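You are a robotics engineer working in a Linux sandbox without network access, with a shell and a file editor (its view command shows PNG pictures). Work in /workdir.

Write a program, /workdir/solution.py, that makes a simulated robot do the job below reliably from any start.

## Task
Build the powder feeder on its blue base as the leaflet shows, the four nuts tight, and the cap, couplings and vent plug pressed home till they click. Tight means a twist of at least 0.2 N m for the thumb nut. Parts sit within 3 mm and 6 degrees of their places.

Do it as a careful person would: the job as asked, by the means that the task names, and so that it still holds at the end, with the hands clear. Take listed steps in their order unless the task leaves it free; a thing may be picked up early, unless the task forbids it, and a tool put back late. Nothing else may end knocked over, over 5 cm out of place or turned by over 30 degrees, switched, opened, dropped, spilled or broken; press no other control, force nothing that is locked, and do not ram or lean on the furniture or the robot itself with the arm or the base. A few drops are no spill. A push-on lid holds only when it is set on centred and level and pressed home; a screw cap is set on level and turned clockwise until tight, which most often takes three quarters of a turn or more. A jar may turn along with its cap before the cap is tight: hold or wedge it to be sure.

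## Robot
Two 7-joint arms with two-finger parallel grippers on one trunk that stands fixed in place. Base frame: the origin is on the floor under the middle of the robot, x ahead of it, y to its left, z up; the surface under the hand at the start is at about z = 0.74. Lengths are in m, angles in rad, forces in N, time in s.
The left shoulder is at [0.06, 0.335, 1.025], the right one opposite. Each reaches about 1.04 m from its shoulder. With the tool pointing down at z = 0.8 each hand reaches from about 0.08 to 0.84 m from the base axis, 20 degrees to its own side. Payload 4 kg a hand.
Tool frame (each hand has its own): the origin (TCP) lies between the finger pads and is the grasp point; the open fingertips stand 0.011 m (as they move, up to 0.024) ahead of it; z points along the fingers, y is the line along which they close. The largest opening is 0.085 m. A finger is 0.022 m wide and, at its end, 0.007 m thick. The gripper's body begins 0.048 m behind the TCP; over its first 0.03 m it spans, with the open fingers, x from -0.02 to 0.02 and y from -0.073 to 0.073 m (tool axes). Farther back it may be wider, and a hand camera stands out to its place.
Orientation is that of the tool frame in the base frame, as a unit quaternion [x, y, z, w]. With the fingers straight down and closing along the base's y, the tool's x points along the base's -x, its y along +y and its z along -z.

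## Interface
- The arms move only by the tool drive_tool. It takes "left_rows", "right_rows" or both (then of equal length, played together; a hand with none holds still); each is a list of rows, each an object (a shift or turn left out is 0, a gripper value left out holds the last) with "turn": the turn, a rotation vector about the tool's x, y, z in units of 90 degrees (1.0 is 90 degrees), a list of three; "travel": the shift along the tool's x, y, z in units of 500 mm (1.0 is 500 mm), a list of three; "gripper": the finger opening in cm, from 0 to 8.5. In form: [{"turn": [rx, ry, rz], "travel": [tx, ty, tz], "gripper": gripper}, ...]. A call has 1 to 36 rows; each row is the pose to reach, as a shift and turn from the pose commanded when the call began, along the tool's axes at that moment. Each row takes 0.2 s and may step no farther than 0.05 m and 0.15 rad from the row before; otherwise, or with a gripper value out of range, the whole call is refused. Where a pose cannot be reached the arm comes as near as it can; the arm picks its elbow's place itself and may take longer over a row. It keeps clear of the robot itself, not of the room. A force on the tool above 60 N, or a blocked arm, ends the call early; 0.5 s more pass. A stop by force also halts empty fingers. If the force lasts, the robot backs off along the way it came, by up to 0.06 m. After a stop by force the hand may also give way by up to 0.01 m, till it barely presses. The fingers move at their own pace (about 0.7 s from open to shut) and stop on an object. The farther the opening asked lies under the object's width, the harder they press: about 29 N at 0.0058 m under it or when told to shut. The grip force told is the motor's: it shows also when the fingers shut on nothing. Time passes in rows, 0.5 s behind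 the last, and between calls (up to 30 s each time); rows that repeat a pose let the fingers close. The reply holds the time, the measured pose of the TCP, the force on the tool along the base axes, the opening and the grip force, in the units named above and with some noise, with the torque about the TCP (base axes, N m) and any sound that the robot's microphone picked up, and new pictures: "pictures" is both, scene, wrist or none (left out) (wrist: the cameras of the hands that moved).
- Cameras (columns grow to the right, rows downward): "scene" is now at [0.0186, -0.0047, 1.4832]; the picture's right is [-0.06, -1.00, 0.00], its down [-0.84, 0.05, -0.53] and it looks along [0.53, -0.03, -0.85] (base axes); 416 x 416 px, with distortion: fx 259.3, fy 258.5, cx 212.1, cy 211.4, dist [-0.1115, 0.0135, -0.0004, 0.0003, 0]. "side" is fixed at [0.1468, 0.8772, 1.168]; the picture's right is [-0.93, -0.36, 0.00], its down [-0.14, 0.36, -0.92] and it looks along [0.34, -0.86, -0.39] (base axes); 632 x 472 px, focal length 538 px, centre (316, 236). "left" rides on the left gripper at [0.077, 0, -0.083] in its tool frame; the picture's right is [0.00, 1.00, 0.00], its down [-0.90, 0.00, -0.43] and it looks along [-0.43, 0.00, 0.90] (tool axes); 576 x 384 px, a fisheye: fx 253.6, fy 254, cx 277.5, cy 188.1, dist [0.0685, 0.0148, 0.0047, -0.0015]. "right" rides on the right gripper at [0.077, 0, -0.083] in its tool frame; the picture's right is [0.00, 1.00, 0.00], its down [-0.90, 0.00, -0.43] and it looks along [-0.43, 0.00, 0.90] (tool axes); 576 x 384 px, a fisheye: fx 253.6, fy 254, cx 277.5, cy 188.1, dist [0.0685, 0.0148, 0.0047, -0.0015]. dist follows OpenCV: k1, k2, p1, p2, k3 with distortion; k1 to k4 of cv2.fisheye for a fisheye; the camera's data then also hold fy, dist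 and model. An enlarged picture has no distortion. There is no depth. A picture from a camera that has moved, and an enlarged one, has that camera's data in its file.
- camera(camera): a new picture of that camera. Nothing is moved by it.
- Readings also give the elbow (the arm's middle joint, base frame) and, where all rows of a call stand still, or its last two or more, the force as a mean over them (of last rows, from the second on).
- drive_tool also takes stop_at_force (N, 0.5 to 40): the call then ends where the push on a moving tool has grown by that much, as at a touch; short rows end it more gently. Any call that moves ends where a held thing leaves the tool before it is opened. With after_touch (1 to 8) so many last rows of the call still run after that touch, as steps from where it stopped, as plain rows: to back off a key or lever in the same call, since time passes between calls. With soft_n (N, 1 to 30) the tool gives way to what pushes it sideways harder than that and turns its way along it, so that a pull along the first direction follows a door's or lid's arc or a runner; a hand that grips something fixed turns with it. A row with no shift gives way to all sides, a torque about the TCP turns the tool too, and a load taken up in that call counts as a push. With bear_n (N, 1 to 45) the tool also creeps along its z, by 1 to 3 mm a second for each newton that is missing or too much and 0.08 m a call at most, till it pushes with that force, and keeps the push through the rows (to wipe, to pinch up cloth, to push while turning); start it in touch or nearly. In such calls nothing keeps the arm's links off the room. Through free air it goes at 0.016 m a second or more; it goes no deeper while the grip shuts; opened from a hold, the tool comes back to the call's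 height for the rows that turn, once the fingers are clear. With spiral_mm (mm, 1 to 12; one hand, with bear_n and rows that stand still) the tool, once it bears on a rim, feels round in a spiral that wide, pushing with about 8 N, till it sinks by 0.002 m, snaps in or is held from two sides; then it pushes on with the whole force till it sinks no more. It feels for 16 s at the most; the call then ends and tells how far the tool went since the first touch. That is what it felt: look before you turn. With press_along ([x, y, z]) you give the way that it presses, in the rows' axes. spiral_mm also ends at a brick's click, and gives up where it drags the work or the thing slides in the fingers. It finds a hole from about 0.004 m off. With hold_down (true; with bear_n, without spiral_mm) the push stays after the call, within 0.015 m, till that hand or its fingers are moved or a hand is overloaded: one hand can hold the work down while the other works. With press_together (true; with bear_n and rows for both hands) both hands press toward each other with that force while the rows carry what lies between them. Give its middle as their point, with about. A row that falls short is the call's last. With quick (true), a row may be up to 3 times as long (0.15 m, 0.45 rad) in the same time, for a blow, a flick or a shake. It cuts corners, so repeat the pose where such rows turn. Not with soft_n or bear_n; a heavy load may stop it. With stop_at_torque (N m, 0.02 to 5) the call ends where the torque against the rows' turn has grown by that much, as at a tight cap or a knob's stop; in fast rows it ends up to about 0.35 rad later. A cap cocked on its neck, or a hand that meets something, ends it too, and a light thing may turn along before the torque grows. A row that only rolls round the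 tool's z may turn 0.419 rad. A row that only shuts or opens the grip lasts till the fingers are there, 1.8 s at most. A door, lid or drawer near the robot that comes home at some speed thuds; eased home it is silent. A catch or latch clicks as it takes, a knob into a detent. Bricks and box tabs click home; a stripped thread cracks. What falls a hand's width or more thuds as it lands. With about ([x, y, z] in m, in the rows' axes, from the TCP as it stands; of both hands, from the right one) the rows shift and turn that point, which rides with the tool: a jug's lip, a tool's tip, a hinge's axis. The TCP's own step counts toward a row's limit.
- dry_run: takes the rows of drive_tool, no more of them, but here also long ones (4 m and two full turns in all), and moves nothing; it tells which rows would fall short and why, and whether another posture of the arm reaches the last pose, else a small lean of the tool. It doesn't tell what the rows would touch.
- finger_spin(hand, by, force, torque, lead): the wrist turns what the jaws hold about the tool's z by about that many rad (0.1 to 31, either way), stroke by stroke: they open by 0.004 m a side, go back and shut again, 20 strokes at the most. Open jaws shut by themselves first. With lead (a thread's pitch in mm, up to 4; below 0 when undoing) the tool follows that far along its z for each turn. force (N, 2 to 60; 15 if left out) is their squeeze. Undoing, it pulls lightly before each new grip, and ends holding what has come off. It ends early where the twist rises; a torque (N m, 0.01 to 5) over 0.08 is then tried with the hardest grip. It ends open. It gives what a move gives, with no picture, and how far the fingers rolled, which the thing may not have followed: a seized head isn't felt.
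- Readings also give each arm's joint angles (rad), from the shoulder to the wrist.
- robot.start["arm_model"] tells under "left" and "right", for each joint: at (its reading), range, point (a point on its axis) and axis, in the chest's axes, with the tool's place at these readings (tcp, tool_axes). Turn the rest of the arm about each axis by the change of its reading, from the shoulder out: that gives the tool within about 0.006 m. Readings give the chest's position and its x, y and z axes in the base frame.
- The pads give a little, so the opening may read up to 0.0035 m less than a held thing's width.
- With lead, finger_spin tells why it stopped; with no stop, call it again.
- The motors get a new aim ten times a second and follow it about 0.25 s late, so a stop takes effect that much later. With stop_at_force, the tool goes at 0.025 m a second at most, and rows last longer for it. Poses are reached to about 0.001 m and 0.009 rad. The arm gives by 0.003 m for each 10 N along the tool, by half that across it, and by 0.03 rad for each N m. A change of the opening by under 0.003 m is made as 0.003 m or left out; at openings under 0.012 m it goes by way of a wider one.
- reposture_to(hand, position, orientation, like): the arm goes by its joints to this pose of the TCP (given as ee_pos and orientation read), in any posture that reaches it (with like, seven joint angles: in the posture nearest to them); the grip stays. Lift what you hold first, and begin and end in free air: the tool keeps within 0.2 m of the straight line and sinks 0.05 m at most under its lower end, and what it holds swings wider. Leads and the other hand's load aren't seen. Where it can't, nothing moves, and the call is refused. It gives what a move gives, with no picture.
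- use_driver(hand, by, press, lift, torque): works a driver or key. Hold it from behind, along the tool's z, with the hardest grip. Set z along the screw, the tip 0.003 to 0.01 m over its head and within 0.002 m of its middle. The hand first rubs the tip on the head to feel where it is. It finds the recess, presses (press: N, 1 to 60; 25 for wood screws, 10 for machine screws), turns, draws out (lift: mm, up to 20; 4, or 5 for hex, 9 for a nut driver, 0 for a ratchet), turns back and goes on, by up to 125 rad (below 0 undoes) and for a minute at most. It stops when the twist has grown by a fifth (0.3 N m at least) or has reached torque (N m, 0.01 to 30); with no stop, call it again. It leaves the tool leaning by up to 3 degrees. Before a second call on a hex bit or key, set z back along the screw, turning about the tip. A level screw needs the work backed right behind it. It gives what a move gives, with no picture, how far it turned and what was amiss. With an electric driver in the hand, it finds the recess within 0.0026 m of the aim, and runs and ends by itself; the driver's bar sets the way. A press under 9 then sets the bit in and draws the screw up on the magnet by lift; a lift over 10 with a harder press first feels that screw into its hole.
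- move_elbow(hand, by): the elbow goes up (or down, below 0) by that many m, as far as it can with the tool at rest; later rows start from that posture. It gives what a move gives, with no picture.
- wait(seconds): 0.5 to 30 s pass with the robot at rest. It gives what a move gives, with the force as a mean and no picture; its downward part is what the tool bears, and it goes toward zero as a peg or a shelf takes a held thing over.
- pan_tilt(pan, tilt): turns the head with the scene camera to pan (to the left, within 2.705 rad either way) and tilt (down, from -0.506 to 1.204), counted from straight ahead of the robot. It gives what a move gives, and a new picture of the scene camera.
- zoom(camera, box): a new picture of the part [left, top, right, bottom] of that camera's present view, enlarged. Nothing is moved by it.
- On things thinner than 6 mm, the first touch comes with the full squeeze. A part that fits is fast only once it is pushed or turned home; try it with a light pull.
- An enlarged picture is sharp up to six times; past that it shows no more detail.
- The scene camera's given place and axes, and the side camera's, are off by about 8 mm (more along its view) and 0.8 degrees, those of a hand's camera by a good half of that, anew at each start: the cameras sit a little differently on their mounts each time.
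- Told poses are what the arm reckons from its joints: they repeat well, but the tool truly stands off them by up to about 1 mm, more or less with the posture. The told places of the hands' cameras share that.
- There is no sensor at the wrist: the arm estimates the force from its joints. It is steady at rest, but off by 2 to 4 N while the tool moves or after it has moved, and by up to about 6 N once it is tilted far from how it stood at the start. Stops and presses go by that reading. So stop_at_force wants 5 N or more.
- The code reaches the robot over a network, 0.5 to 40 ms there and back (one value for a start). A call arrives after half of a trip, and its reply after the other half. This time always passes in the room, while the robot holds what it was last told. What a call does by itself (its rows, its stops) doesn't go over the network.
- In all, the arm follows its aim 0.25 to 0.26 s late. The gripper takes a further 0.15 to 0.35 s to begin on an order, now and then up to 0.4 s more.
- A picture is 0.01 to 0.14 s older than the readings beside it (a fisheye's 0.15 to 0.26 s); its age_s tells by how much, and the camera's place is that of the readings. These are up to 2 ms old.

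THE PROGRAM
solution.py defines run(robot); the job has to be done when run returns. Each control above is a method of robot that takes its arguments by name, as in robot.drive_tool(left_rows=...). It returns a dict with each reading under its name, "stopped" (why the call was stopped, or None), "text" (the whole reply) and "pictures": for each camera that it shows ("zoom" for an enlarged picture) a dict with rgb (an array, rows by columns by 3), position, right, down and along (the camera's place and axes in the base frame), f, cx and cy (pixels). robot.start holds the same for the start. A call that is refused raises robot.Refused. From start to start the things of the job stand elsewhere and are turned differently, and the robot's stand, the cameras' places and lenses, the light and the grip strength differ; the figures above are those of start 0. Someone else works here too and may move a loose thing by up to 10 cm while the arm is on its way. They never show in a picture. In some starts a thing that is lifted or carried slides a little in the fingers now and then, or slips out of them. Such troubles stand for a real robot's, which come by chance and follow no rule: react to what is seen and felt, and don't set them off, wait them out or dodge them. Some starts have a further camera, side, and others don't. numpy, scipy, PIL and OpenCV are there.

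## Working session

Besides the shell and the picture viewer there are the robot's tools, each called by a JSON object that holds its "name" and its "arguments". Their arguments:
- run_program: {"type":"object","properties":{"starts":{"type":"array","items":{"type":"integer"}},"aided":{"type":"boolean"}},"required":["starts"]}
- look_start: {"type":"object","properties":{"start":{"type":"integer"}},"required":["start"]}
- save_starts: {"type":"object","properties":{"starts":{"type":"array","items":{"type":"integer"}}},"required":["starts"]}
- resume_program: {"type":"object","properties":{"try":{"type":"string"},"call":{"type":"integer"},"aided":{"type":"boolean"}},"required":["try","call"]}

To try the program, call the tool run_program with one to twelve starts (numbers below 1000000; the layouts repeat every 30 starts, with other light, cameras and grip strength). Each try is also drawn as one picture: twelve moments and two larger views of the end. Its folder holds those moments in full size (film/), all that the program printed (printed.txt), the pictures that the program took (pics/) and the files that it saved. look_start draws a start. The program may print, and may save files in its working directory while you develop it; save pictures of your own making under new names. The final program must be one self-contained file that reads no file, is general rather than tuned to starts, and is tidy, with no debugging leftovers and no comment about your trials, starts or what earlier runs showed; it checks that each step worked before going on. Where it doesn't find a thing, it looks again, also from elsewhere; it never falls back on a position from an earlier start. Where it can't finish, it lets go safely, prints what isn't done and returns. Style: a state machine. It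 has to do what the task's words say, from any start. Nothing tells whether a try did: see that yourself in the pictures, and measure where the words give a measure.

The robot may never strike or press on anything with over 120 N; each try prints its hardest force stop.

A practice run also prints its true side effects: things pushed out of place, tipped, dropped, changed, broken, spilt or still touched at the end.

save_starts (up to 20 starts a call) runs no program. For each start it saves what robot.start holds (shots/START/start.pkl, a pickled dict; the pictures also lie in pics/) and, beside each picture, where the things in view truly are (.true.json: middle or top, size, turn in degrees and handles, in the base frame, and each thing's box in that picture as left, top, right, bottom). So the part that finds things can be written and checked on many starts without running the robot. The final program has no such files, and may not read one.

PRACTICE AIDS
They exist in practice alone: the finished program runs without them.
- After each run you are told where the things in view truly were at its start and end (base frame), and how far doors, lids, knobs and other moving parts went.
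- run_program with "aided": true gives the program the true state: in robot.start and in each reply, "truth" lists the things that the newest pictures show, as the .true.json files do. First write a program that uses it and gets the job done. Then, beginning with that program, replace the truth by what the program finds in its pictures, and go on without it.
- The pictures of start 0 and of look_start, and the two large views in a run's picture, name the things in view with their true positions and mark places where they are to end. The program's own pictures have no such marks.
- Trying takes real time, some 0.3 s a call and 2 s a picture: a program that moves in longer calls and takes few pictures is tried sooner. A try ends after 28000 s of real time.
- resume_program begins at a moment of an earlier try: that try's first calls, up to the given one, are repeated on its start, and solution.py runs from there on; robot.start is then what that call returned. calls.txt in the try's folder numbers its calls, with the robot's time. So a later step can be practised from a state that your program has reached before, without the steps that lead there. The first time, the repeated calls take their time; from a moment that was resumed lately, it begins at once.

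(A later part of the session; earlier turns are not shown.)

{"name": "run_program", "arguments": {"starts": [1,2,4,5,7,14,3,11,17,6,21,12], "aided": true}}

```text
start 1: the program did not end by itself; ended at 104 s after 126 calls; force stops 0; side effects: none; picture: runs/017_start1/film.png
truly, at the start (base frame, m): feeder drive base middle [0.595, 0.018, 0.793], turned -90.0 degrees; glide ring middle [0.603, 0.367, 0.745], turned -93.0 degrees; metering disc middle [0.448, 0.375, 0.749], turned 72.0 degrees; chamber ring middle [0.664, 0.237, 0.766], turned 83.0 degrees; chamber cover middle [0.467, 0.225, 0.756], turned -92.0 degrees; white spreader shoe middle [0.498, -0.354, 0.767], turned -150.0 degrees; black suction shoe middle [0.413, -0.235, 0.767], turned -164.0 degrees; hopper funnel middle [0.726, -0.002, 0.768], turned 11.0 degrees; stirrer cone middle [0.475, -0.019, 0.776], turned 80.0 degrees; sight tube middle [0.679, 0.394, 0.768], turned 46.0 degrees; powder sieve middle [0.852, -0.252, 0.75], turned 51.0 degrees; hopper lid middle [0.495, -0.273, 0.75], turned 168.0 degrees; red hub cap middle [0.485, -0.184, 0.747], turned -43.0 degrees; thumb nut middle [0.504, -0.116, 0.747], turned 130.0 degrees; thumb nut middle [0.46, 0.057, 0.747], turned 74.0 degrees; thumb nut middle [0.391, -0.132, 0.747], turned -120.0 degrees
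truly, at the end (base frame, m): feeder drive base middle [0.595, 0.018, 0.793], turned -90.0 degrees; glide ring middle [0.603, 0.367, 0.745], turned -93.0 degrees; metering disc middle [0.448, 0.375, 0.749], turned 72.0 degrees; chamber ring middle [0.664, 0.237, 0.766], turned 83.0 degrees; chamber cover middle [0.467, 0.225, 0.756], turned -92.0 degrees; white spreader shoe middle [0.498, -0.354, 0.767], turned -150.0 degrees; black suction shoe middle [0.413, -0.235, 0.767], turned -164.0 degrees; hopper funnel middle [0.726, -0.002, 0.768], turned 11.0 degrees; stirrer cone middle [0.475, -0.019, 0.776], turned 80.0 degrees; sight tube middle [0.679, 0.394, 0.768], turned 46.0 degrees; powder sieve middle [0.852, -0.252, 0.75], turned 51.0 degrees; hopper lid middle [0.495, -0.273, 0.75], turned 168.0 degrees; red hub cap middle [0.485, -0.184, 0.747], turned -43.0 degrees; thumb nut middle [0.504, -0.116, 0.747], turned 130.0 degrees; thumb nut middle [0.46, 0.057, 0.747], turned 74.0 degrees; thumb nut middle [0.391, -0.132, 0.747], turned -120.0 degrees

start 2: the program ran to its end; ended at 382 s after 331 calls; force stops 0; side effects: none; picture: runs/017_start2/film.png
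truly, at the start (base frame, m): feeder drive base middle [0.535, 0.082, 0.793], turned -90.0 degrees; glide ring middle [0.493, 0.4, 0.745], turned 1.0 degrees; metering disc middle [0.642, 0.544, 0.749], turned -139.0 degrees; chamber ring middle [0.611, 0.283, 0.766], turned -118.0 degrees; chamber cover middle [0.433, 0.268, 0.756], turned 96.0 degrees; white spreader shoe middle [0.729, -0.248, 0.767], turned -45.0 degrees; black suction shoe middle [0.497, -0.079, 0.767], turned -39.0 degrees; hopper funnel middle [0.831, -0.049, 0.768], turned 54.0 degrees; stirrer cone middle [0.484, -0.192, 0.776], turned -87.0 degrees; sight tube middle [0.42, 0.558, 0.768], turned 126.0 degrees; powder sieve middle [0.37, -0.203, 0.75], turned 8.0 degrees; hopper lid middle [0.401, -0.096, 0.75], turned 34.0 degrees; red hub cap middle [0.669, 0.111, 0.747], turned 146.0 degrees; thumb nut middle [0.42, 0.129, 0.747], turned -104.0 degrees; thumb nut middle [0.378, 0.079, 0.747], turned 171.0 degrees; thumb nut middle [0.499, -0.361, 0.747], turned 116.0 degrees
truly, at the end (base frame, m): feeder drive base middle [0.535, 0.082, 0.793], turned -90.0 degrees; glide ring middle [0.535, 0.1, 0.78], turned 16.0 degrees; metering disc middle [0.536, 0.1, 0.794], turned -180.0 degrees; chamber ring middle [0.535, 0.1, 0.796], turned -119.0 degrees; chamber cover middle [0.535, 0.1, 0.838], turned -90.0 degrees; white spreader shoe middle [0.729, -0.248, 0.767], turned -45.0 degrees; black suction shoe middle [0.497, -0.079, 0.767], turned -39.0 degrees; hopper funnel middle [0.831, -0.049, 0.768], turned 54.0 degrees; stirrer cone middle [0.484, -0.192, 0.776], turned -87.0 degrees; sight tube middle [0.42, 0.558, 0.768], turned 126.0 degrees; powder sieve middle [0.37, -0.203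, 0.75], turned 8.0 degrees; hopper lid middle [0.401, -0.096, 0.75], turned 34.0 degrees; red hub cap middle [0.535, 0.1, 0.812], turned 145.0 degrees; thumb nut middle [0.42, 0.129, 0.747], turned -104.0 degrees; thumb nut middle [0.378, 0.079, 0.747], turned 171.0 degrees; thumb nut middle [0.499, -0.361, 0.747], turned 116.0 degrees
Setback in align: the left arm does not reach its goal
Setback in insert: the cover stays 23 mm above its seat
Setback in align: the cover does not sit well in the hand
The feeder is built.

start 4: the program ran to its end; ended at 363 s after 308 calls; force stops 0; side effects: none; picture: runs/017_start4/film.png
truly, at the start (base frame, m): feeder drive base middle [0.559, 0.129, 0.793], turned 101.0 degrees; glide ring middle [0.588, 0.518, 0.745], turned 113.0 degrees; metering disc middle [0.464, 0.558, 0.749], turned -26.0 degrees; chamber ring middle [0.678, 0.348, 0.766], turned -58.0 degrees; chamber cover middle [0.47, 0.341, 0.756], turned 121.0 degrees; white spreader shoe middle [0.538, -0.081, 0.767], turned -71.0 degrees; black suction shoe middle [0.578, -0.046, 0.753], turned 10.0 degrees; hopper funnel middle [0.735, -0.015, 0.768], turned 107.0 degrees; stirrer cone middle [0.413, 0.046, 0.776], turned -152.0 degrees; sight tube middle [0.722, 0.505, 0.768], turned 67.0 degrees; powder sieve middle [0.74, 0.082, 0.75], turned 148.0 degrees; hopper lid middle [0.486, -0.176, 0.75], turned -26.0 degrees; red hub cap middle [0.733, 0.234, 0.747], turned 71.0 degrees; thumb nut middle [0.557, -0.279, 0.747], turned 130.0 degrees; thumb nut middle [0.495, -0.292, 0.747], turned -66.0 degrees; thumb nut middle [0.436, 0.1, 0.747], turned 142.0 degrees
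truly, at the end (base frame, m): feeder drive base middle [0.559, 0.129, 0.793], turned 101.0 degrees; glide ring middle [0.588, 0.518, 0.745], turned 113.0 degrees; metering disc middle [0.464, 0.558, 0.749], turned -26.0 degrees; chamber ring middle [0.562, 0.111, 0.796], turned -107.0 degrees; chamber cover middle [0.563, 0.111, 0.838], turned 101.0 degrees; white spreader shoe middle [0.574, 0.076, 0.819], turned -79.0 degrees; black suction shoe middle [0.559, 0.147, 0.819], turned -77.0 degrees; hopper funnel middle [0.735, -0.015, 0.768], turned 107.0 degrees; stirrer cone middle [0.413, 0.046, 0.776], turned -152.0 degrees; sight tube middle [0.722, 0.505, 0.768], turned 67.0 degrees; powder sieve middle [0.74, 0.082, 0.75], turned 148.0 degrees; hopper lid middle [0.486, -0.176, 0.75], turned -26.0 degrees; red hub cap middle [0.733, 0.234, 0.747], turned 71.0 degrees; thumb nut middle [0.557, -0.279, 0.747], turned 130.0 degrees; thumb nut middle [0.495, -0.292, 0.747], turned -66.0 degrees; thumb nut middle [0.436, 0.1, 0.747], turned 142.0 degrees
Setback in pick: the left arm does not reach its goal
The feeder is built.

start 5: the program ran to its end; ended at 253 s after 230 calls; force stops 0; side effects: none; picture: runs/017_start5/film.png
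truly, at the start (base frame, m): feeder drive base middle [0.61, 0.095, 0.793], turned -92.0 degrees; glide ring middle [0.656, 0.447, 0.745], turned 111.0 degrees; metering disc middle [0.491, 0.541, 0.749], turned 81.0 degrees; chamber ring middle [0.706, 0.303, 0.766], turned 94.0 degrees; chamber cover middle [0.546, 0.289, 0.756], turned 177.0 degrees; white spreader shoe middle [0.738, 0.055, 0.767], turned 11.0 degrees; black suction shoe middle [0.485, -0.161, 0.767], turned -176.0 degrees; hopper funnel middle [0.785, -0.133, 0.768], turned 178.0 degrees; stirrer cone middle [0.772, 0.157, 0.776], turned -47.0 degrees; sight tube middle [0.687, 0.623, 0.768], turned 163.0 degrees; powder sieve middle [0.864, -0.277, 0.75], turned -32.0 degrees; hopper lid middle [0.625, -0.284, 0.75], turned -126.0 degrees; red hub cap middle [0.455, -0.081, 0.747], turned 58.0 degrees; thumb nut middle [0.489, 0.032, 0.747], turned 87.0 degrees; thumb nut middle [0.57, -0.083, 0.747], turned 159.0 degrees; thumb nut middle [0.491, 0.184, 0.747], turned -21.0 degrees
truly, at the end (base frame, m): feeder drive base middle [0.61, 0.095, 0.793], turned -92.0 degrees; glide ring middle [0.656, 0.447, 0.745], turned 111.0 degrees; metering disc middle [0.491, 0.541, 0.749], turned 81.0 degrees; chamber ring middle [0.61, 0.113, 0.796], turned 77.0 degrees; chamber cover middle [0.611, 0.114, 0.838], turned -92.0 degrees; white spreader shoe middle [0.608, 0.15, 0.819], turned -92.0 degrees; black suction shoe middle [0.606, 0.078, 0.819], turned -91.0 degrees; hopper funnel middle [0.785, -0.133, 0.768], turned 178.0 degrees; stirrer cone middle [0.772, 0.157, 0.776], turned -47.0 degrees; sight tube middle [0.687, 0.623, 0.768], turned 163.0 degrees; powder sieve middle [0.864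, -0.277, 0.75], turned -32.0 degrees; hopper lid middle [0.625, -0.284, 0.75], turned -126.0 degrees; red hub cap middle [0.455, -0.081, 0.747], turned 58.0 degrees; thumb nut middle [0.489, 0.032, 0.747], turned 87.0 degrees; thumb nut middle [0.57, -0.083, 0.747], turned 159.0 degrees; thumb nut middle [0.491, 0.184, 0.747], turned -21.0 degrees
The feeder is built.

start 7: the program ran to its end; ended at 374 s after 182 calls; force stops 0; side effects: none; picture: runs/017_start7/film.png
truly, at the start (base frame, m): feeder drive base middle [0.455, -0.042, 0.793], turned -1.0 degrees; glide ring middle [0.359, 0.439, 0.745], turned 150.0 degrees; metering disc middle [0.365, 0.345, 0.749], turned -90.0 degrees; chamber ring middle [0.558, 0.213, 0.766], turned -31.0 degrees; chamber cover middle [0.344, 0.213, 0.756], turned -89.0 degrees; white spreader shoe middle [0.445, -0.162, 0.767], turned -109.0 degrees; black suction shoe middle [0.449, -0.267, 0.767], turned -141.0 degrees; hopper funnel middle [0.68, -0.138, 0.768], turned -132.0 degrees; stirrer cone middle [0.586, -0.118, 0.776], turned -109.0 degrees; sight tube middle [0.536, 0.377, 0.768], turned 93.0 degrees; powder sieve middle [0.675, -0.395, 0.75], turned -32.0 degrees; hopper lid middle [0.377, -0.215, 0.75], turned -105.0 degrees; red hub cap middle [0.308, -0.3, 0.747], turned -118.0 degrees; thumb nut middle [0.376, 0.11, 0.747], turned -90.0 degrees; thumb nut middle [0.462, -0.436, 0.747], turned -23.0 degrees; thumb nut middle [0.29, -0.194, 0.747], turned 75.0 degrees
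truly, at the end (base frame, m): feeder drive base middle [0.455, -0.042, 0.793], turned -1.0 degrees; glide ring middle [0.359, 0.439, 0.745], turned 150.0 degrees; metering disc middle [0.365, 0.345, 0.749], turned -90.0 degrees; chamber ring middle [0.438, -0.042, 0.796], turned -76.0 degrees; chamber cover middle [0.437, -0.042, 0.838], turned -1.0 degrees; white spreader shoe middle [0.445, -0.162, 0.767], turned -109.0 degrees; black suction shoe middle [0.449, -0.267, 0.767], turned -141.0 degrees; hopper funnel middle [0.68, -0.138, 0.768], turned -132.0 degrees; stirrer cone middle [0.586, -0.118, 0.776], turned -109.0 degrees; sight tube middle [0.536, 0.377, 0.768], turned 93.0 degrees; powder sieve middle [0.675, -0.395, 0.75], turned -32.0 degrees; hopper lid middle [0.377, -0.215, 0.75], turned -105.0 degrees; red hub cap middle [0.308, -0.3, 0.747], turned -118.0 degrees; thumb nut middle [0.376, 0.11, 0.747], turned -90.0 degrees; thumb nut middle [0.462, -0.436, 0.747], turned -23.0 degrees; thumb nut middle [0.382, -0.095, 0.84], turned 151.0 degrees
The feeder is built.

start 14: the program ran to its end; ended at 419 s after 203 calls; force stops 0; side effects: none; picture: runs/017_start14/film.png
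truly, at the start (base frame, m): feeder drive base middle [0.643, 0.094, 0.793], turned 96.0 degrees; glide ring middle [0.779, 0.444, 0.745], turned 168.0 degrees; metering disc middle [0.583, 0.49, 0.749], turned 28.0 degrees; chamber ring middle [0.663, 0.279, 0.766], turned -95.0 degrees; chamber cover middle [0.477, 0.298, 0.756], turned 175.0 degrees; white spreader shoe middle [0.82, -0.187, 0.767], turned 76.0 degrees; black suction shoe middle [0.59, -0.058, 0.767], turned -28.0 degrees; hopper funnel middle [0.801, -0.096, 0.768], turned -110.0 degrees; stirrer cone middle [0.643, -0.325, 0.776], turned 5.0 degrees; sight tube middle [0.688, 0.446, 0.768], turned 94.0 degrees; powder sieve middle [0.483, 0.09, 0.75], turned -138.0 degrees; hopper lid middle [0.582, -0.159, 0.75], turned 88.0 degrees; red hub cap middle [0.489, 0.022, 0.747], turned 166.0 degrees; thumb nut middle [0.497, -0.239, 0.747], turned -45.0 degrees; thumb nut middle [0.466, -0.05, 0.747], turned -61.0 degrees; thumb nut middle [0.503, -0.334, 0.747], turned -171.0 degrees
truly, at the end (base frame, m): feeder drive base middle [0.643, 0.094, 0.793], turned 96.0 degrees; glide ring middle [0.779, 0.444, 0.745], turned 168.0 degrees; metering disc middle [0.583, 0.49, 0.749], turned 28.0 degrees; chamber ring middle [0.645, 0.076, 0.796], turned -89.0 degrees; chamber cover middle [0.645, 0.075, 0.84], turned 96.0 degrees; white spreader shoe middle [0.82, -0.187, 0.767], turned 76.0 degrees; black suction shoe middle [0.59, -0.058, 0.767], turned -28.0 degrees; hopper funnel middle [0.801, -0.096, 0.768], turned -110.0 degrees; stirrer cone middle [0.643, -0.325, 0.776], turned 5.0 degrees; sight tube middle [0.688, 0.446, 0.768], turned 94.0 degrees; powder sieve middle [0.483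, 0.09, 0.75], turned -138.0 degrees; hopper lid middle [0.582, -0.159, 0.75], turned 88.0 degrees; red hub cap middle [0.489, 0.022, 0.747], turned 166.0 degrees; thumb nut middle [0.497, -0.239, 0.747], turned -45.0 degrees; thumb nut middle [0.704, 0.028, 0.839], turned -120.0 degrees; thumb nut middle [0.503, -0.334, 0.747], turned -171.0 degrees
Setback in pick: the cover has moved
Setback in inspect: the cover is not where it was
The feeder is built.

start 3: the program ran to its end; ended at 359 s after 267 calls; force stops 0; side effects: none; picture: runs/017_start3/film.png
truly, at the start (base frame, m): feeder drive base middle [0.575, -0.072, 0.793], turned -90.0 degrees; glide ring middle [0.687, 0.388, 0.745], turned 40.0 degrees; metering disc middle [0.454, 0.299, 0.749], turned 32.0 degrees; chamber ring middle [0.66, 0.191, 0.766], turned -100.0 degrees; chamber cover middle [0.493, 0.129, 0.756], turned -84.0 degrees; white spreader shoe middle [0.797, -0.095, 0.767], turned 115.0 degrees; black suction shoe middle [0.582, -0.31, 0.767], turned -40.0 degrees; hopper funnel middle [0.42, -0.042, 0.768], turned 174.0 degrees; stirrer cone middle [0.505, -0.285, 0.776], turned 66.0 degrees; sight tube middle [0.71, -0.005, 0.768], turned -2.0 degrees; powder sieve middle [0.436, -0.384, 0.75], turned -119.0 degrees; hopper lid middle [0.552, -0.375, 0.75], turned -91.0 degrees; red hub cap middle [0.381, -0.144, 0.747], turned 138.0 degrees; thumb nut middle [0.525, -0.219, 0.747], turned 87.0 degrees; thumb nut middle [0.747, -0.114, 0.747], turned 172.0 degrees; thumb nut middle [0.514, -0.472, 0.747], turned 5.0 degrees
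truly, at the end (base frame, m): feeder drive base middle [0.575, -0.072, 0.793], turned -90.0 degrees; glide ring middle [0.687, 0.388, 0.745], turned 40.0 degrees; metering disc middle [0.454, 0.299, 0.749], turned 32.0 degrees; chamber ring middle [0.66, 0.191, 0.766], turned -100.0 degrees; chamber cover middle [0.495, 0.131, 0.756], turned -85.0 degrees; white spreader shoe middle [0.797, -0.095, 0.767], turned 115.0 degrees; black suction shoe middle [0.582, -0.31, 0.767], turned -40.0 degrees; hopper funnel middle [0.42, -0.042, 0.768], turned 174.0 degrees; stirrer cone middle [0.505, -0.285, 0.776], turned 66.0 degrees; sight tube middle [0.71, -0.005, 0.768], turned -2.0 degrees; powder sieve middle [0.436, -0.384, 0.75], turned -119.0 degrees; hopper lid middle [0.552, -0.375, 0.75], turned -91.0 degrees; red hub cap middle [0.381, -0.144, 0.747], turned 138.0 degrees; thumb nut middle [0.525, -0.219, 0.747], turned 87.0 degrees; thumb nut middle [0.747, -0.114, 0.747], turned 172.0 degrees; thumb nut middle [0.514, -0.472, 0.747], turned 5.0 degrees
Setback in survey: there is no free way for the hand
Setback in survey: there is no free way for the hand
Setback in survey: there is no free way for the hand
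Setback in survey: there is no free way for the hand
Setback in survey: there is no free way for the hand
Setback in survey: there is no free way for the hand
Setback in survey: there is no free way for the hand
The feeder is built.

start 11: the program ran to its end; ended at 218 s after 160 calls; force stops 0; side effects: none; picture: runs/017_start11/film.png
truly, at the start (base frame, m): feeder drive base middle [0.484, -0.057, 0.793], turned 101.0 degrees; glide ring middle [0.52, 0.344, 0.745], turned -74.0 degrees; metering disc middle [0.293, 0.259, 0.749], turned 32.0 degrees; chamber ring middle [0.544, 0.19, 0.766], turned -80.0 degrees; chamber cover middle [0.293, 0.073, 0.756], turned -92.0 degrees; white spreader shoe middle [0.628, -0.334, 0.767], turned -77.0 degrees; black suction shoe middle [0.544, -0.476, 0.767], turned -117.0 degrees; hopper funnel middle [0.31, -0.483, 0.768], turned -179.0 degrees; stirrer cone middle [0.262, -0.12, 0.776], turned 133.0 degrees; sight tube middle [0.364, 0.402, 0.768], turned -51.0 degrees; powder sieve middle [0.631, -0.196, 0.75], turned 167.0 degrees; hopper lid middle [0.715, -0.357, 0.75], turned 53.0 degrees; red hub cap middle [0.603, 0.077, 0.747], turned -89.0 degrees; thumb nut middle [0.303, -0.385, 0.747], turned -13.0 degrees; thumb nut middle [0.373, -0.33, 0.747], turned 143.0 degrees; thumb nut middle [0.335, -0.067, 0.747], turned 118.0 degrees
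truly, at the end (base frame, m): feeder drive base middle [0.484, -0.057, 0.793], turned 101.0 degrees; glide ring middle [0.52, 0.344, 0.745], turned -74.0 degrees; metering disc middle [0.293, 0.259, 0.749], turned 32.0 degrees; chamber ring middle [0.544, 0.19, 0.766], turned -80.0 degrees; chamber cover middle [0.293, 0.073, 0.756], turned -92.0 degrees; white spreader shoe middle [0.628, -0.334, 0.767], turned -77.0 degrees; black suction shoe middle [0.544, -0.476, 0.767], turned -117.0 degrees; hopper funnel middle [0.31, -0.483, 0.768], turned -179.0 degrees; stirrer cone middle [0.262, -0.12, 0.776], turned 133.0 degrees; sight tube middle [0.364, 0.402, 0.768], turned -51.0 degrees; powder sieve middle [0.631, -0.196, 0.75], turned 167.0 degrees; hopper lid middle [0.715, -0.357, 0.75], turned 53.0 degrees; red hub cap middle [0.603, 0.077, 0.747], turned -89.0 degrees; thumb nut middle [0.303, -0.385, 0.747], turned -13.0 degrees; thumb nut middle [0.373, -0.33, 0.747], turned 143.0 degrees; thumb nut middle [0.335, -0.067, 0.747], turned 118.0 degrees
Setback in inspect: the yellow coupling is not where it was
Setback in inspect: the yellow coupling is not where it was
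Setback in inspect: the yellow coupling is not where it was
Setback in inspect: the yellow coupling is not where it was
Setback in inspect: the yellow coupling is not where it was
Setback in inspect: the yellow coupling is not where it was
Setback in inspect: the yellow coupling is not where it was
Setback in inspect: the yellow coupling is not where it was
Setback in inspect: the yellow coupling is not where it was
Not done: yellow coupling, green coupling

start 17: the program ran to its end; ended at 309 s after 242 calls; force stops 0; side effects: none; picture: runs/017_start17/film.png
truly, at the start (base frame, m): feeder drive base middle [0.659, 0.064, 0.793], turned -19.0 degrees; glide ring middle [0.463, 0.42, 0.745], turned -180.0 degrees; metering disc middle [0.429, 0.535, 0.749], turned 120.0 degrees; chamber ring middle [0.623, 0.319, 0.766], turned -85.0 degrees; chamber cover middle [0.412, 0.231, 0.756], turned -179.0 degrees; white spreader shoe middle [0.427, 0.054, 0.767], turned 66.0 degrees; black suction shoe middle [0.45, -0.35, 0.767], turned 59.0 degrees; hopper funnel middle [0.526, -0.179, 0.768], turned -163.0 degrees; stirrer cone middle [0.45, -0.107, 0.776], turned -97.0 degrees; sight tube middle [0.559, 0.582, 0.768], turned 172.0 degrees; powder sieve middle [0.672, -0.342, 0.75], turned 62.0 degrees; hopper lid middle [0.359, -0.192, 0.75], turned 170.0 degrees; red hub cap middle [0.797, -0.205, 0.747], turned 62.0 degrees; thumb nut middle [0.338, -0.316, 0.747], turned 29.0 degrees; thumb nut middle [0.728, -0.099, 0.747], turned 31.0 degrees; thumb nut middle [0.502, 0.005, 0.747], turned 90.0 degrees
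truly, at the end (base frame, m): feeder drive base middle [0.659, 0.064, 0.793], turned -19.0 degrees; glide ring middle [0.463, 0.42, 0.745], turned -180.0 degrees; metering disc middle [0.429, 0.535, 0.749], turned 120.0 degrees; chamber ring middle [0.623, 0.319, 0.766], turned -85.0 degrees; chamber cover middle [0.412, 0.23, 0.756], turned -180.0 degrees; white spreader shoe middle [0.427, 0.054, 0.767], turned 66.0 degrees; black suction shoe middle [0.45, -0.35, 0.767], turned 59.0 degrees; hopper funnel middle [0.526, -0.179, 0.768], turned -163.0 degrees; stirrer cone middle [0.45, -0.107, 0.776], turned -97.0 degrees; sight tube middle [0.559, 0.582, 0.768], turned 172.0 degrees; powder sieve middle [0.672, -0.342, 0.75], turned 62.0 degrees; hopper lid middle [0.359, -0.192, 0.75], turned 170.0 degrees; red hub cap middle [0.797, -0.205, 0.747], turned 62.0 degrees; thumb nut middle [0.338, -0.316, 0.747], turned 29.0 degrees; thumb nut middle [0.728, -0.099, 0.747], turned 31.0 degrees; thumb nut middle [0.502, 0.005, 0.747], turned 90.0 degrees
Setback in align: the right arm does not reach its goal
The feeder is built.

start 6: the program ran to its end; ended at 122 s after 95 calls; force stops 0; side effects: none; picture: runs/017_start6/film.png
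truly, at the start (base frame, m): feeder drive base middle [0.554, -0.07, 0.793], turned -91.0 degrees; glide ring middle [0.572, 0.307, 0.745], turned -168.0 degrees; metering disc middle [0.444, 0.353, 0.749], turned -73.0 degrees; chamber ring middle [0.672, 0.15, 0.766], turned -99.0 degrees; chamber cover middle [0.452, 0.126, 0.756], turned 102.0 degrees; white spreader shoe middle [0.756, -0.229, 0.767], turned 172.0 degrees; black suction shoe middle [0.41, -0.471, 0.767], turned -20.0 degrees; hopper funnel middle [0.568, -0.211, 0.768], turned 4.0 degrees; stirrer cone middle [0.495, -0.199, 0.776], turned -49.0 degrees; sight tube middle [0.674, 0.325, 0.768], turned -117.0 degrees; powder sieve middle [0.498, -0.347, 0.75], turned -130.0 degrees; hopper lid middle [0.643, -0.538, 0.75], turned -42.0 degrees; red hub cap middle [0.529, -0.281, 0.747], turned -108.0 degrees; thumb nut middle [0.417, -0.161, 0.747], turned -49.0 degrees; thumb nut middle [0.556, -0.486, 0.747], turned 9.0 degrees; thumb nut middle [0.699, -0.095, 0.747], turned 62.0 degrees
truly, at the end (base frame, m): feeder drive base middle [0.554, -0.07, 0.793], turned -91.0 degrees; glide ring middle [0.572, 0.307, 0.745], turned -168.0 degrees; metering disc middle [0.444, 0.353, 0.749], turned -73.0 degrees; chamber ring middle [0.672, 0.15, 0.766], turned -99.0 degrees; chamber cover middle [0.452, 0.126, 0.756], turned 102.0 degrees; white spreader shoe middle [0.756, -0.229, 0.767], turned 172.0 degrees; black suction shoe middle [0.41, -0.471, 0.767], turned -20.0 degrees; hopper funnel middle [0.531, -0.209, 0.761], turned -51.0 degrees; stirrer cone middle [0.443, -0.236, 0.752], turned -56.0 degrees; sight tube middle [0.674, 0.325, 0.768], turned -117.0 degrees; powder sieve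 middle [0.498, -0.347, 0.75], turned -130.0 degrees; hopper lid middle [0.643, -0.538, 0.75], turned -42.0 degrees; red hub cap middle [0.529, -0.281, 0.747], turned -108.0 degrees; thumb nut middle [0.417, -0.161, 0.747], turned -49.0 degrees; thumb nut middle [0.556, -0.486, 0.747], turned 9.0 degrees; thumb nut middle [0.699, -0.095, 0.747], turned 62.0 degrees
Setback in survey: there is no free way for the hand
Setback in survey: there is no free way for the hand
Setback in survey: there is no free way for the hand
Setback in survey: there is no free way for the hand
Setback in survey: there is no free way for the hand
Setback in survey: there is no free way for the hand
Setback in survey: there is no free way for the hand
Setback in survey: there is no free way for the hand
Setback in pick: the funnel slipped out of the fingers
Not done: funnel, stirrer, sight tube, sieve, lid, vent plug

start 21: the program ran to its end; ended at 243 s after 249 calls; force stops 0; side effects: none; picture: runs/017_start21/film.png
truly, at the start (base frame, m): feeder drive base middle [0.635, -0.01, 0.793], turned -92.0 degrees; glide ring middle [0.726, 0.446, 0.745], turned -63.0 degrees; metering disc middle [0.493, 0.346, 0.749], turned -173.0 degrees; chamber ring middle [0.75, 0.18, 0.766], turned 3.0 degrees; chamber cover middle [0.508, 0.184, 0.756], turned -76.0 degrees; white spreader shoe middle [0.601, -0.168, 0.767], turned 10.0 degrees; black suction shoe middle [0.765, -0.025, 0.767], turned -168.0 degrees; hopper funnel middle [0.7, -0.422, 0.761], turned -157.0 degrees; stirrer cone middle [0.589, -0.317, 0.776], turned 26.0 degrees; sight tube middle [0.696, 0.303, 0.768], turned -145.0 degrees; powder sieve middle [0.921, -0.363, 0.75], turned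 -56.0 degrees; hopper lid middle [0.619, -0.485, 0.75], turned 179.0 degrees; red hub cap middle [0.505, -0.124, 0.747], turned -127.0 degrees; thumb nut middle [0.51, -0.19, 0.747], turned 104.0 degrees; thumb nut middle [0.528, -0.339, 0.747], turned -58.0 degrees; thumb nut middle [0.449, -0.261, 0.747], turned 75.0 degrees
truly, at the end (base frame, m): feeder drive base middle [0.635, -0.01, 0.793], turned -92.0 degrees; glide ring middle [0.726, 0.446, 0.745], turned -63.0 degrees; metering disc middle [0.493, 0.346, 0.749], turned -173.0 degrees; chamber ring middle [0.75, 0.18, 0.766], turned 3.0 degrees; chamber cover middle [0.508, 0.184, 0.756], turned -76.0 degrees; white spreader shoe middle [0.601, -0.168, 0.767], turned 10.0 degrees; black suction shoe middle [0.765, -0.025, 0.767], turned -168.0 degrees; hopper funnel middle [0.7, -0.422, 0.761], turned -157.0 degrees; stirrer cone middle [0.589, -0.317, 0.776], turned 26.0 degrees; sight tube middle [0.696, 0.303, 0.768], turned -145.0 degrees; powder sieve middle [0.921, -0.363, 0.75], turned -56.0 degrees; hopper lid middle [0.619, -0.485, 0.75], turned 179.0 degrees; red hub cap middle [0.505, -0.124, 0.747], turned -127.0 degrees; thumb nut middle [0.51, -0.19, 0.747], turned 104.0 degrees; thumb nut middle [0.528, -0.339, 0.747], turned -58.0 degrees; thumb nut middle [0.449, -0.261, 0.747], turned 75.0 degrees
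Setback in inspect: the right arm does not reach its goal
Setback in inspect: the right arm does not reach its goal
Setback in inspect: the right arm does not reach its goal
Setback in inspect: the right arm does not reach its goal
Setback in inspect: the right arm does not reach its goal
Setback in inspect: the right arm does not reach its goal
Setback in inspect: the right arm does not reach its goal
Setback in inspect: the right arm does not reach its goal
Setback in inspect: the right arm does not reach its goal
Not done: funnel, stirrer, sight tube, sieve, lid, vent plug

start 12: the program ran to its end; ended at 621 s after 417 calls; force stops 0; side effects: none; picture: runs/017_start12/film.png
truly, at the start (base frame, m): feeder drive base middle [0.403, 0.16, 0.793], turned 24.0 degrees; glide ring middle [0.426, 0.56, 0.745], turned -106.0 degrees; metering disc middle [0.319, 0.631, 0.749], turned 105.0 degrees; chamber ring middle [0.532, 0.369, 0.766], turned -176.0 degrees; chamber cover middle [0.315, 0.355, 0.756], turned 4.0 degrees; white spreader shoe middle [0.678, 0.086, 0.767], turned -107.0 degrees; black suction shoe middle [0.358, -0.277, 0.767], turned -175.0 degrees; hopper funnel middle [0.527, -0.034, 0.773], turned -90.0 degrees; stirrer cone middle [0.284, -0.142, 0.776], turned 54.0 degrees; sight tube middle [0.233, 0.481, 0.768], turned -170.0 degrees; powder sieve middle [0.323, -0.058, 0.75], turned -13.0 degrees; hopper lid middle [0.697, -0.045, 0.75], turned -133.0 degrees; red hub cap middle [0.286, -0.258, 0.747], turned -87.0 degrees; thumb nut middle [0.551, 0.185, 0.747], turned 90.0 degrees; thumb nut middle [0.244, 0.226, 0.747], turned 81.0 degrees; thumb nut middle [0.39, -0.043, 0.747], turned 32.0 degrees
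truly, at the end (base frame, m): feeder drive base middle [0.403, 0.16, 0.793], turned 24.0 degrees; glide ring middle [0.426, 0.56, 0.745], turned -106.0 degrees; metering disc middle [0.319, 0.631, 0.749], turned 105.0 degrees; chamber ring middle [0.532, 0.369, 0.766], turned -176.0 degrees; chamber cover middle [0.311, 0.353, 0.756], turned 2.0 degrees; white spreader shoe middle [0.678, 0.086, 0.767], turned -107.0 degrees; black suction shoe middle [0.358, -0.277, 0.767], turned -175.0 degrees; hopper funnel middle [0.309, 0.383, 0.781], turned 114.0 degrees; stirrer cone middle [0.309, 0.383, 0.796], turned 11.0 degrees; sight tube middle [0.233, 0.481, 0.768], turned -170.0 degrees; powder sieve middle [0.323, -0.058, 0.75], turned -13.0 degrees; hopper lid middle [0.697, -0.045, 0.75], turned -133.0 degrees; red hub cap middle [0.286, -0.258, 0.747], turned -87.0 degrees; thumb nut middle [0.551, 0.185, 0.747], turned 90.0 degrees; thumb nut middle [0.244, 0.226, 0.747], turned 81.0 degrees; thumb nut middle [0.39, -0.043, 0.747], turned 32.0 degrees
Setback in verify: the stirrer does not sit in its place
Setback in verify: the stirrer does not sit in its place
Setback in verify: the stirrer does not sit in its place
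Setback in insert: the stirrer stays 2 mm above its seat
Setback in verify: the stirrer does not sit in its place
Setback in inspect: the stirrer is not where it was
Setback in insert: the stirrer stays 2 mm above its seat
Setback in verify: the stirrer does not sit in its place
Setback in verify: the stirrer does not sit in its place
Not done: stirrer, sight tube, sieve, lid, vent plug
```

```bash
cd /workdir; tail -12 runs/017_start1/log.txt | cut -c1-220; cat runs/017_start1/printed.txt | tail; for s in 1 2 4 5 7 14 3 11 17 6 21 12; do echo "== $s: $(grep -E 'END|start ' runs/017_start$s/log.txt | tr '\n' ' ' | cut -c1-200)"; grep -E ' mount| table' runs/017_start$s/log.txt | cut -c1-200; done; dmesg 2>/dev/null | tail -3
```

```text
103 88s   drive l n1  [ 611.2  159.3 1035.4] F [-0.9  0.1  1.8] w50.5 g0 j [ 1.56  0.81 -0.69] 
106 90s   drive l n1  [ 611.2  159.3 1035.4] F [-0.9  0.2  1.9] w28.5 g0 j [ 1.56  0.81 -0.69] 
109 92s   drive l n1  [ 611.2  159.3 1035.4] F [-1.   0.1  1.8] w85.1 g0 j [ 1.56  0.81 -0.69] 
112 96s   drive l n9  [ 612.   469.6 1035.9] F [-1.4 -0.6 -0.5] w85.1 g0 j [1.59 0.74 0.23] 
118 98s   drive l n1  [ 611.8  470.  1036.1] F [-0.5 -0.6 -0.2] w50.5 g0 j [1.59 0.74 0.22] 
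121 101s   drive l n1  [ 611.8  470.  1036.1] F [-0.5 -0.7 -0.2] w28.5 g0 j [1.59 0.74 0.22] 
124 104s   drive l n1  [ 611.8  469.9 1036. ] F [-0.5 -0.6 -0.1] w84.7 g0 j [1.59 0.74 0.22] 
126 104s  found rack 0.88 [ 655.38 -261.63  751.75] lean 0 yaw 0
126 104s  found base 0.71 [594.83  19.86 793.06] lean 0 yaw -90
126 104s  found cover 0.86 [465.43 226.35 756.  ] lean 0 yaw -92
126 104s  found disc 0.87 [446.22 374.78 749.5 ] lean 0 yaw 72
126 104s  found chamber ring 0.80 [662.37 237.07 766.  ] lean 0 yaw 0
== 1: 0 0s start 1 /workdir/runs/017_start1 
== 2: 0 0s start 2 /workdir/runs/017_start2 331 382s END cpu 46 rss 446 
90 75s  mount left 0.89 [ 4.97 -0.93 -2.55] [-0.16  0.12  0.1 ]
90 75s  mount right 0.92 [ 3.42  2.89 -3.25] [0.41 0.75 0.29]
90 75s  table [ 303. -546.] [996. 744.] leaflet [744. 399. 740.] missing []
== 4: 0 0s start 4 /workdir/runs/017_start4 308 363s END cpu 62 rss 459 
107 88s  mount left 0.82 [-3.59  0.63  5.43] [ 0.47 -0.19  0.26]
107 88s  mount right 0.87 [ 0.42 -1.38 -8.86] [-0.36  0.26  0.15]
107 88s  table [ 351. -498.] [1047.  744.] leaflet [801. 357. 740.] missing []
== 5: 0 0s start 5 /workdir/runs/017_start5 230 253s END cpu 43 rss 450 
106 85s  mount left 0.96 [ 3.94  1.98 -1.22] [ 0.18  0.32 -0.47]
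106 85s  mount right 0.88 [-4.04  1.9  -1.06] [-0.22  0.26  0.23]
106 85s  table [ 402. -498.] [1059.  744.] leaflet [816. 435. 740.] missing []
== 7: 0 0s start 7 /workdir/runs/017_start7 182 374s END cpu 39 rss 450 
70 58s  mount left 0.95 [0.98 5.7  0.06] [ 0.42 -0.16 -0.11]
70 58s  mount right 0.86 [ 1.15  0.57 -2.29] [0.44 0.17 0.04]
70 58s  table [ 252. -648.] [948. 648.] leaflet [687. 315. 740.] missing []
== 14: 0 0s start 14 /workdir/runs/017_start14 203 419s END cpu 46 rss 487 
72 61s  mount left 0.87 [ 7.04  0.15 -8.48] [-0.3   0.01 -0.21]
72 61s  mount right 0.91 [-9.   -2.43 13.89] [ 0.    0.01 -0.18]
72 61s  table [ 402. -546.] [1059.  744.] leaflet [840. 357. 740.] missing []
== 3: 0 0s start 3 /workdir/runs/017_start3 267 359s END cpu 73 rss 456 
114 100s  mount left 0.90 [ 2.98 -1.65 -4.9 ] [-0.24  0.23  0.18]
114 100s  mount right 0.89 [ 1.35 -0.12  2.4 ] [-0.31  0.17  0.21]
114 100s  table [ 351. -696.] [1044.  597.] leaflet [780. 240. 740.] missing []
== 11: 0 0s start 11 /workdir/runs/017_start11 160 218s END cpu 61 rss 481 
72 60s  mount left 0.90 [-0.68  6.35 -0.05] [-0.33  0.41 -0.  ]
72 60s  mount right 0.93 [ 0.93 -0.59  3.26] [ 0.39 -0.06 -0.2 ]
72 60s  table [ 204. -696.] [900. 597.] leaflet [663. 219. 740.] missing []
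== 17: 0 0s start 17 /workdir/runs/017_start17 242 309s END cpu 53 rss 445 
72 58s  mount left 0.92 [-2.95  0.43 -0.77] [ 0.01 -0.23 -0.06]
72 58s  mount right 0.94 [-6.46 -0.87  1.06] [0.05 0.12 0.58]
72 58s  table [ 303. -546.] [996. 744.] leaflet [723. 447. 740.] missing []
== 6: 0 0s start 6 /workdir/runs/017_start6 95 122s END cpu 37 rss 444 
79 70s  mount left 0.95 [-1.19 -1.17 -0.22] [-0.08 -0.3  -0.22]
79 70s  mount right 0.87 [-5.32  1.8   3.32] [ 0.21 -0.21  0.  ]
79 70s  table [ 351. -696.] [1038.  597.] leaflet [804. 237. 740.] missing []
== 21: 0 0s start 21 /workdir/runs/017_start21 249 243s END cpu 50 rss 485 
107 84s  mount left 0.88 [-2.6   0.02  4.65] [ 0.39 -0.12 -0.  ]
107 84s  mount right 0.86 [-2.95 -1.77  1.99] [0.15 0.13 0.13]
107 84s  table [ 402. -648.] [1047.  648.] leaflet [870. 195. 740.] missing ['sieve']
== 12: 0 0s start 12 /workdir/runs/017_start12 417 621s END cpu 98 rss 454 
97 76s  mount left 0.94 [ 3.98  0.74 -1.35] [-0.11 -0.06  0.27]
97 76s  mount right 0.95 [ 4.21  3.11 -7.61] [ 0.13  0.28 -0.11]
97 76s  table [ 204. -498.] [897. 744.] leaflet [633. 438. 740.] missing []
```

```bash
cd /workdir && head -40 runs/017_start6/log.txt | cut -c1-200; grep -n -A32 'PICK funnel' runs/017_start6/log.txt | cut -c1-220
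```

```text
0 0s start 6 /workdir/runs/017_start6
0 0s SURVEY funnel cpu 0 swivel 18 -34
1 5s   drive l n22  [ 356.5  445.6 1049.6] F [ 0.6 -2.1 -0.8] w85.2 g0 j [1.82 1.29 0.74] 
2 7s   drive l n7  [ 300.3  560.1 1060.2] F [ 0.7 -1.6 -0.7] w85.2 g0 j [1.76 1.33 0.28] 
3 9s   move_ r n0 {'hand': 'right', 'by': 0.3} [ 459.7 -390.4 1071.3] F [ 0.8 -1.1  0.1] w85.2 g0 j [ 1.54  1.41 -2.79] right hand out of reach, approached as far as the arm can: row 1
3 9s !!! SETBACK SURVEY funnel there is no free way for the hand
3 9s RECOVER funnel cpu 1 swivel -1 -14
4 10s   drive r n3  [ 459.5 -390.2 1101. ] F [-0.3 -1.7  0. ] w85.2 g0 j [ 1.46  1.5  -2.8 ] 
4 10s SURVEY funnel cpu 1 swivel -1 -14
4 10s !!! SETBACK SURVEY funnel there is no free way for the hand
4 10s RECOVER funnel cpu 1 swivel -1 -14
5 11s   drive r n3  [ 459.4 -390.4 1131.4] F [-1.1 -1.1 -0.9] w85.2 g0 j [ 1.36  1.6  -2.8 ] 
5 11s SURVEY funnel cpu 1 swivel -1 -14
5 11s !!! SETBACK SURVEY funnel there is no free way for the hand
5 11s RECOVER funnel cpu 1 swivel -1 -14
6 13s   drive r n3  [ 459.1 -390.6 1161. ] F [-0.2 -1.7 -2. ] w85.2 g0 j [ 1.26  1.7  -2.8 ] 
6 13s SURVEY funnel cpu 1 swivel -1 -15
6 13s !!! SETBACK SURVEY funnel there is no free way for the hand
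6 13s RECOVER funnel cpu 1 swivel -1 -15
7 14s   drive r n3  [ 459.3 -390.  1190.9] F [ 1.1 -3.   0.4] w85.2 g0 j [ 1.15  1.8  -2.8 ] 
7 14s SURVEY funnel cpu 1 swivel -1 -16
7 14s !!! SETBACK SURVEY funnel there is no free way for the hand
7 14s RECOVER funnel cpu 1 swivel -1 -16
8 15s   drive r n3  [ 459.4 -390.4 1220.7] F [ 2.5 -3.4 -0.8] w85.2 g0 j [ 1.02  1.91 -2.79] 
8 15s SURVEY funnel cpu 1 swivel -1 -18
8 15s !!! SETBACK SURVEY funnel there is no free way for the hand
8 15s RECOVER funnel cpu 2 swivel -1 -18
9 16s   drive r n3  [ 459.6 -390.3 1250.1] F [ 1.4 -2.8 -1.3] w85.2 g0 j [ 0.88  2.02 -2.78] 
9 16s SURVEY funnel cpu 2 swivel -1 -21
9 16s !!! SETBACK SURVEY funnel there is no free way for the hand
9 16s RECOVER funnel cpu 2 swivel -1 -21
10 18s   drive r n3  [ 459.5 -389.9 1261.7] F [ 2.2 -2.  -0.8] w85.2 g0 j [ 0.8   2.05 -2.92] right hand out of reach, approached as far as the arm can: row 2 (row 2: joint 6 at its end (1 is at the s
10 18s SURVEY funnel cpu 2 swivel -1 -6
10 18s !!! SETBACK SURVEY funnel there is no free way for the hand
10 18s RECOVER funnel cpu 2 swivel -1 -6
11 19s   drive r n3  [ 459.5 -390.4 1263.8] F [ 1.  -1.5 -0.7] w85.2 g0 j [ 0.78  2.06 -2.98] right hand out of reach, approached as far as the arm can: row 1 (row 1: joint 6 at its end (1 is at the s
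11 19s SURVEY funnel cpu 2 swivel -1 1
12 24s   drive r n23  [ 375.4 -426.3 1232.3] F [ 2.5 -2.2 -0.4] w85.2 g0 j [1.18 1.89 0.03] 
13 26s   drive r n10  [ 368.8 -430.2 1050.3] F [ 1.8 -2.   0.7] w85.2 g0 j [1.92 1.12 0.43] 
19 29s   drive r n1  [ 368.4 -430.3 1049.6] F [ 2.1 -1.8  0.2] w50.4 g0 j [1.92 1.11 0.43] 
84:83 108s PICK funnel cpu 37 swivel 1 34
85-84 109s   drive r n3  [ 568.2 -210.7  828.3] F [ 1.4 -3.1 -0.4] w72.5 g0 j [ 1.51  1.05 -0.25] 
86-86 110s  confirm funnel sup 0.73 [ 567.42 -210.51  740.01] z-axis[0. 0.] yaw -150.0 eye 183
87-87 111s   drive r n4 {'stop_at_force': 10.0} [ 567.4 -210.6  818.2] F [ 1.7 -3.7 -0.2] w72.5 g0 j [ 1.52  1.03 -0.27] 
88-88 113s   drive r n6 {'stop_at_force': 10.0} [ 567.4 -210.4  799.8] F [ 1.8 -2.  -0.4] w72.5 g0 j [ 1.54  0.99 -0.29] 
89-88 113s  sink left -0.6 xy [-0.02  0.11] rot [-0.14  0.08 -0.16]
90-89 115s   drive r n1  [ 567.4 -210.5  800. ] F [ 1.8 -2.  -0.5] w57.6 g28 j [ 1.54  0.99 -0.29] 
91-91 116s  load [-0.36  0.   -0.14] [-0.02 -0.18  0.05]
92-92 118s    truth hopper funnel [ 538. -194.  763.   17.   63.]
93-92 118s    truth stirrer cone [ 484. -203.  776.  -48.   14.]
94-92 118s   drive r n3  [ 567.8 -210.3  835.2] F [ 1.1  0.4 -1.2] w47.3 g0 j [ 1.51  1.06 -0.25] stopped in row 3 (right hand): the held thing left the tool; the commanded pose is now the measured one
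95:92 118s !!! SETBACK PICK funnel the funnel slipped out of the fingers
96-92 118s RECOVER funnel cpu 37 swivel 1 36
97-93 118s    truth hopper funnel [ 532. -207.  761.  -36.   67.]
98-93 118s    truth stirrer cone [ 441. -232.  752.  -57.   99.]
99-93 118s   drive r n3  [ 567.1 -210.6  847. ] F [ 1.9  0.  -0.8] w0.0 g1 j [ 1.5   1.08 -0.24] stopped in row 2 (right hand): the held thing left the tool; the commanded pose is now the measured one
100-93 118s FINISH funnel cpu 37 swivel 1 36
101-94 119s    truth hopper funnel [ 531. -209.  761.  -51.   67.]
102-94 119s    truth stirrer cone [ 443. -236.  752.  -56.   99.]
103-94 119s   drive l n1  [ 300.7  561.  1059.5] F [ 0.4 -1.5 -0.8] w85.2 g0 j [1.74 1.33 0.23] 
104-95 122s   drive r n14  [ 299.6 -560.5 1060. ] F [ 0.4 -2.3 -0.2] w0.0 g23 j [1.73 1.33 0.16] 
105-95 122s END cpu 37 rss 444
```

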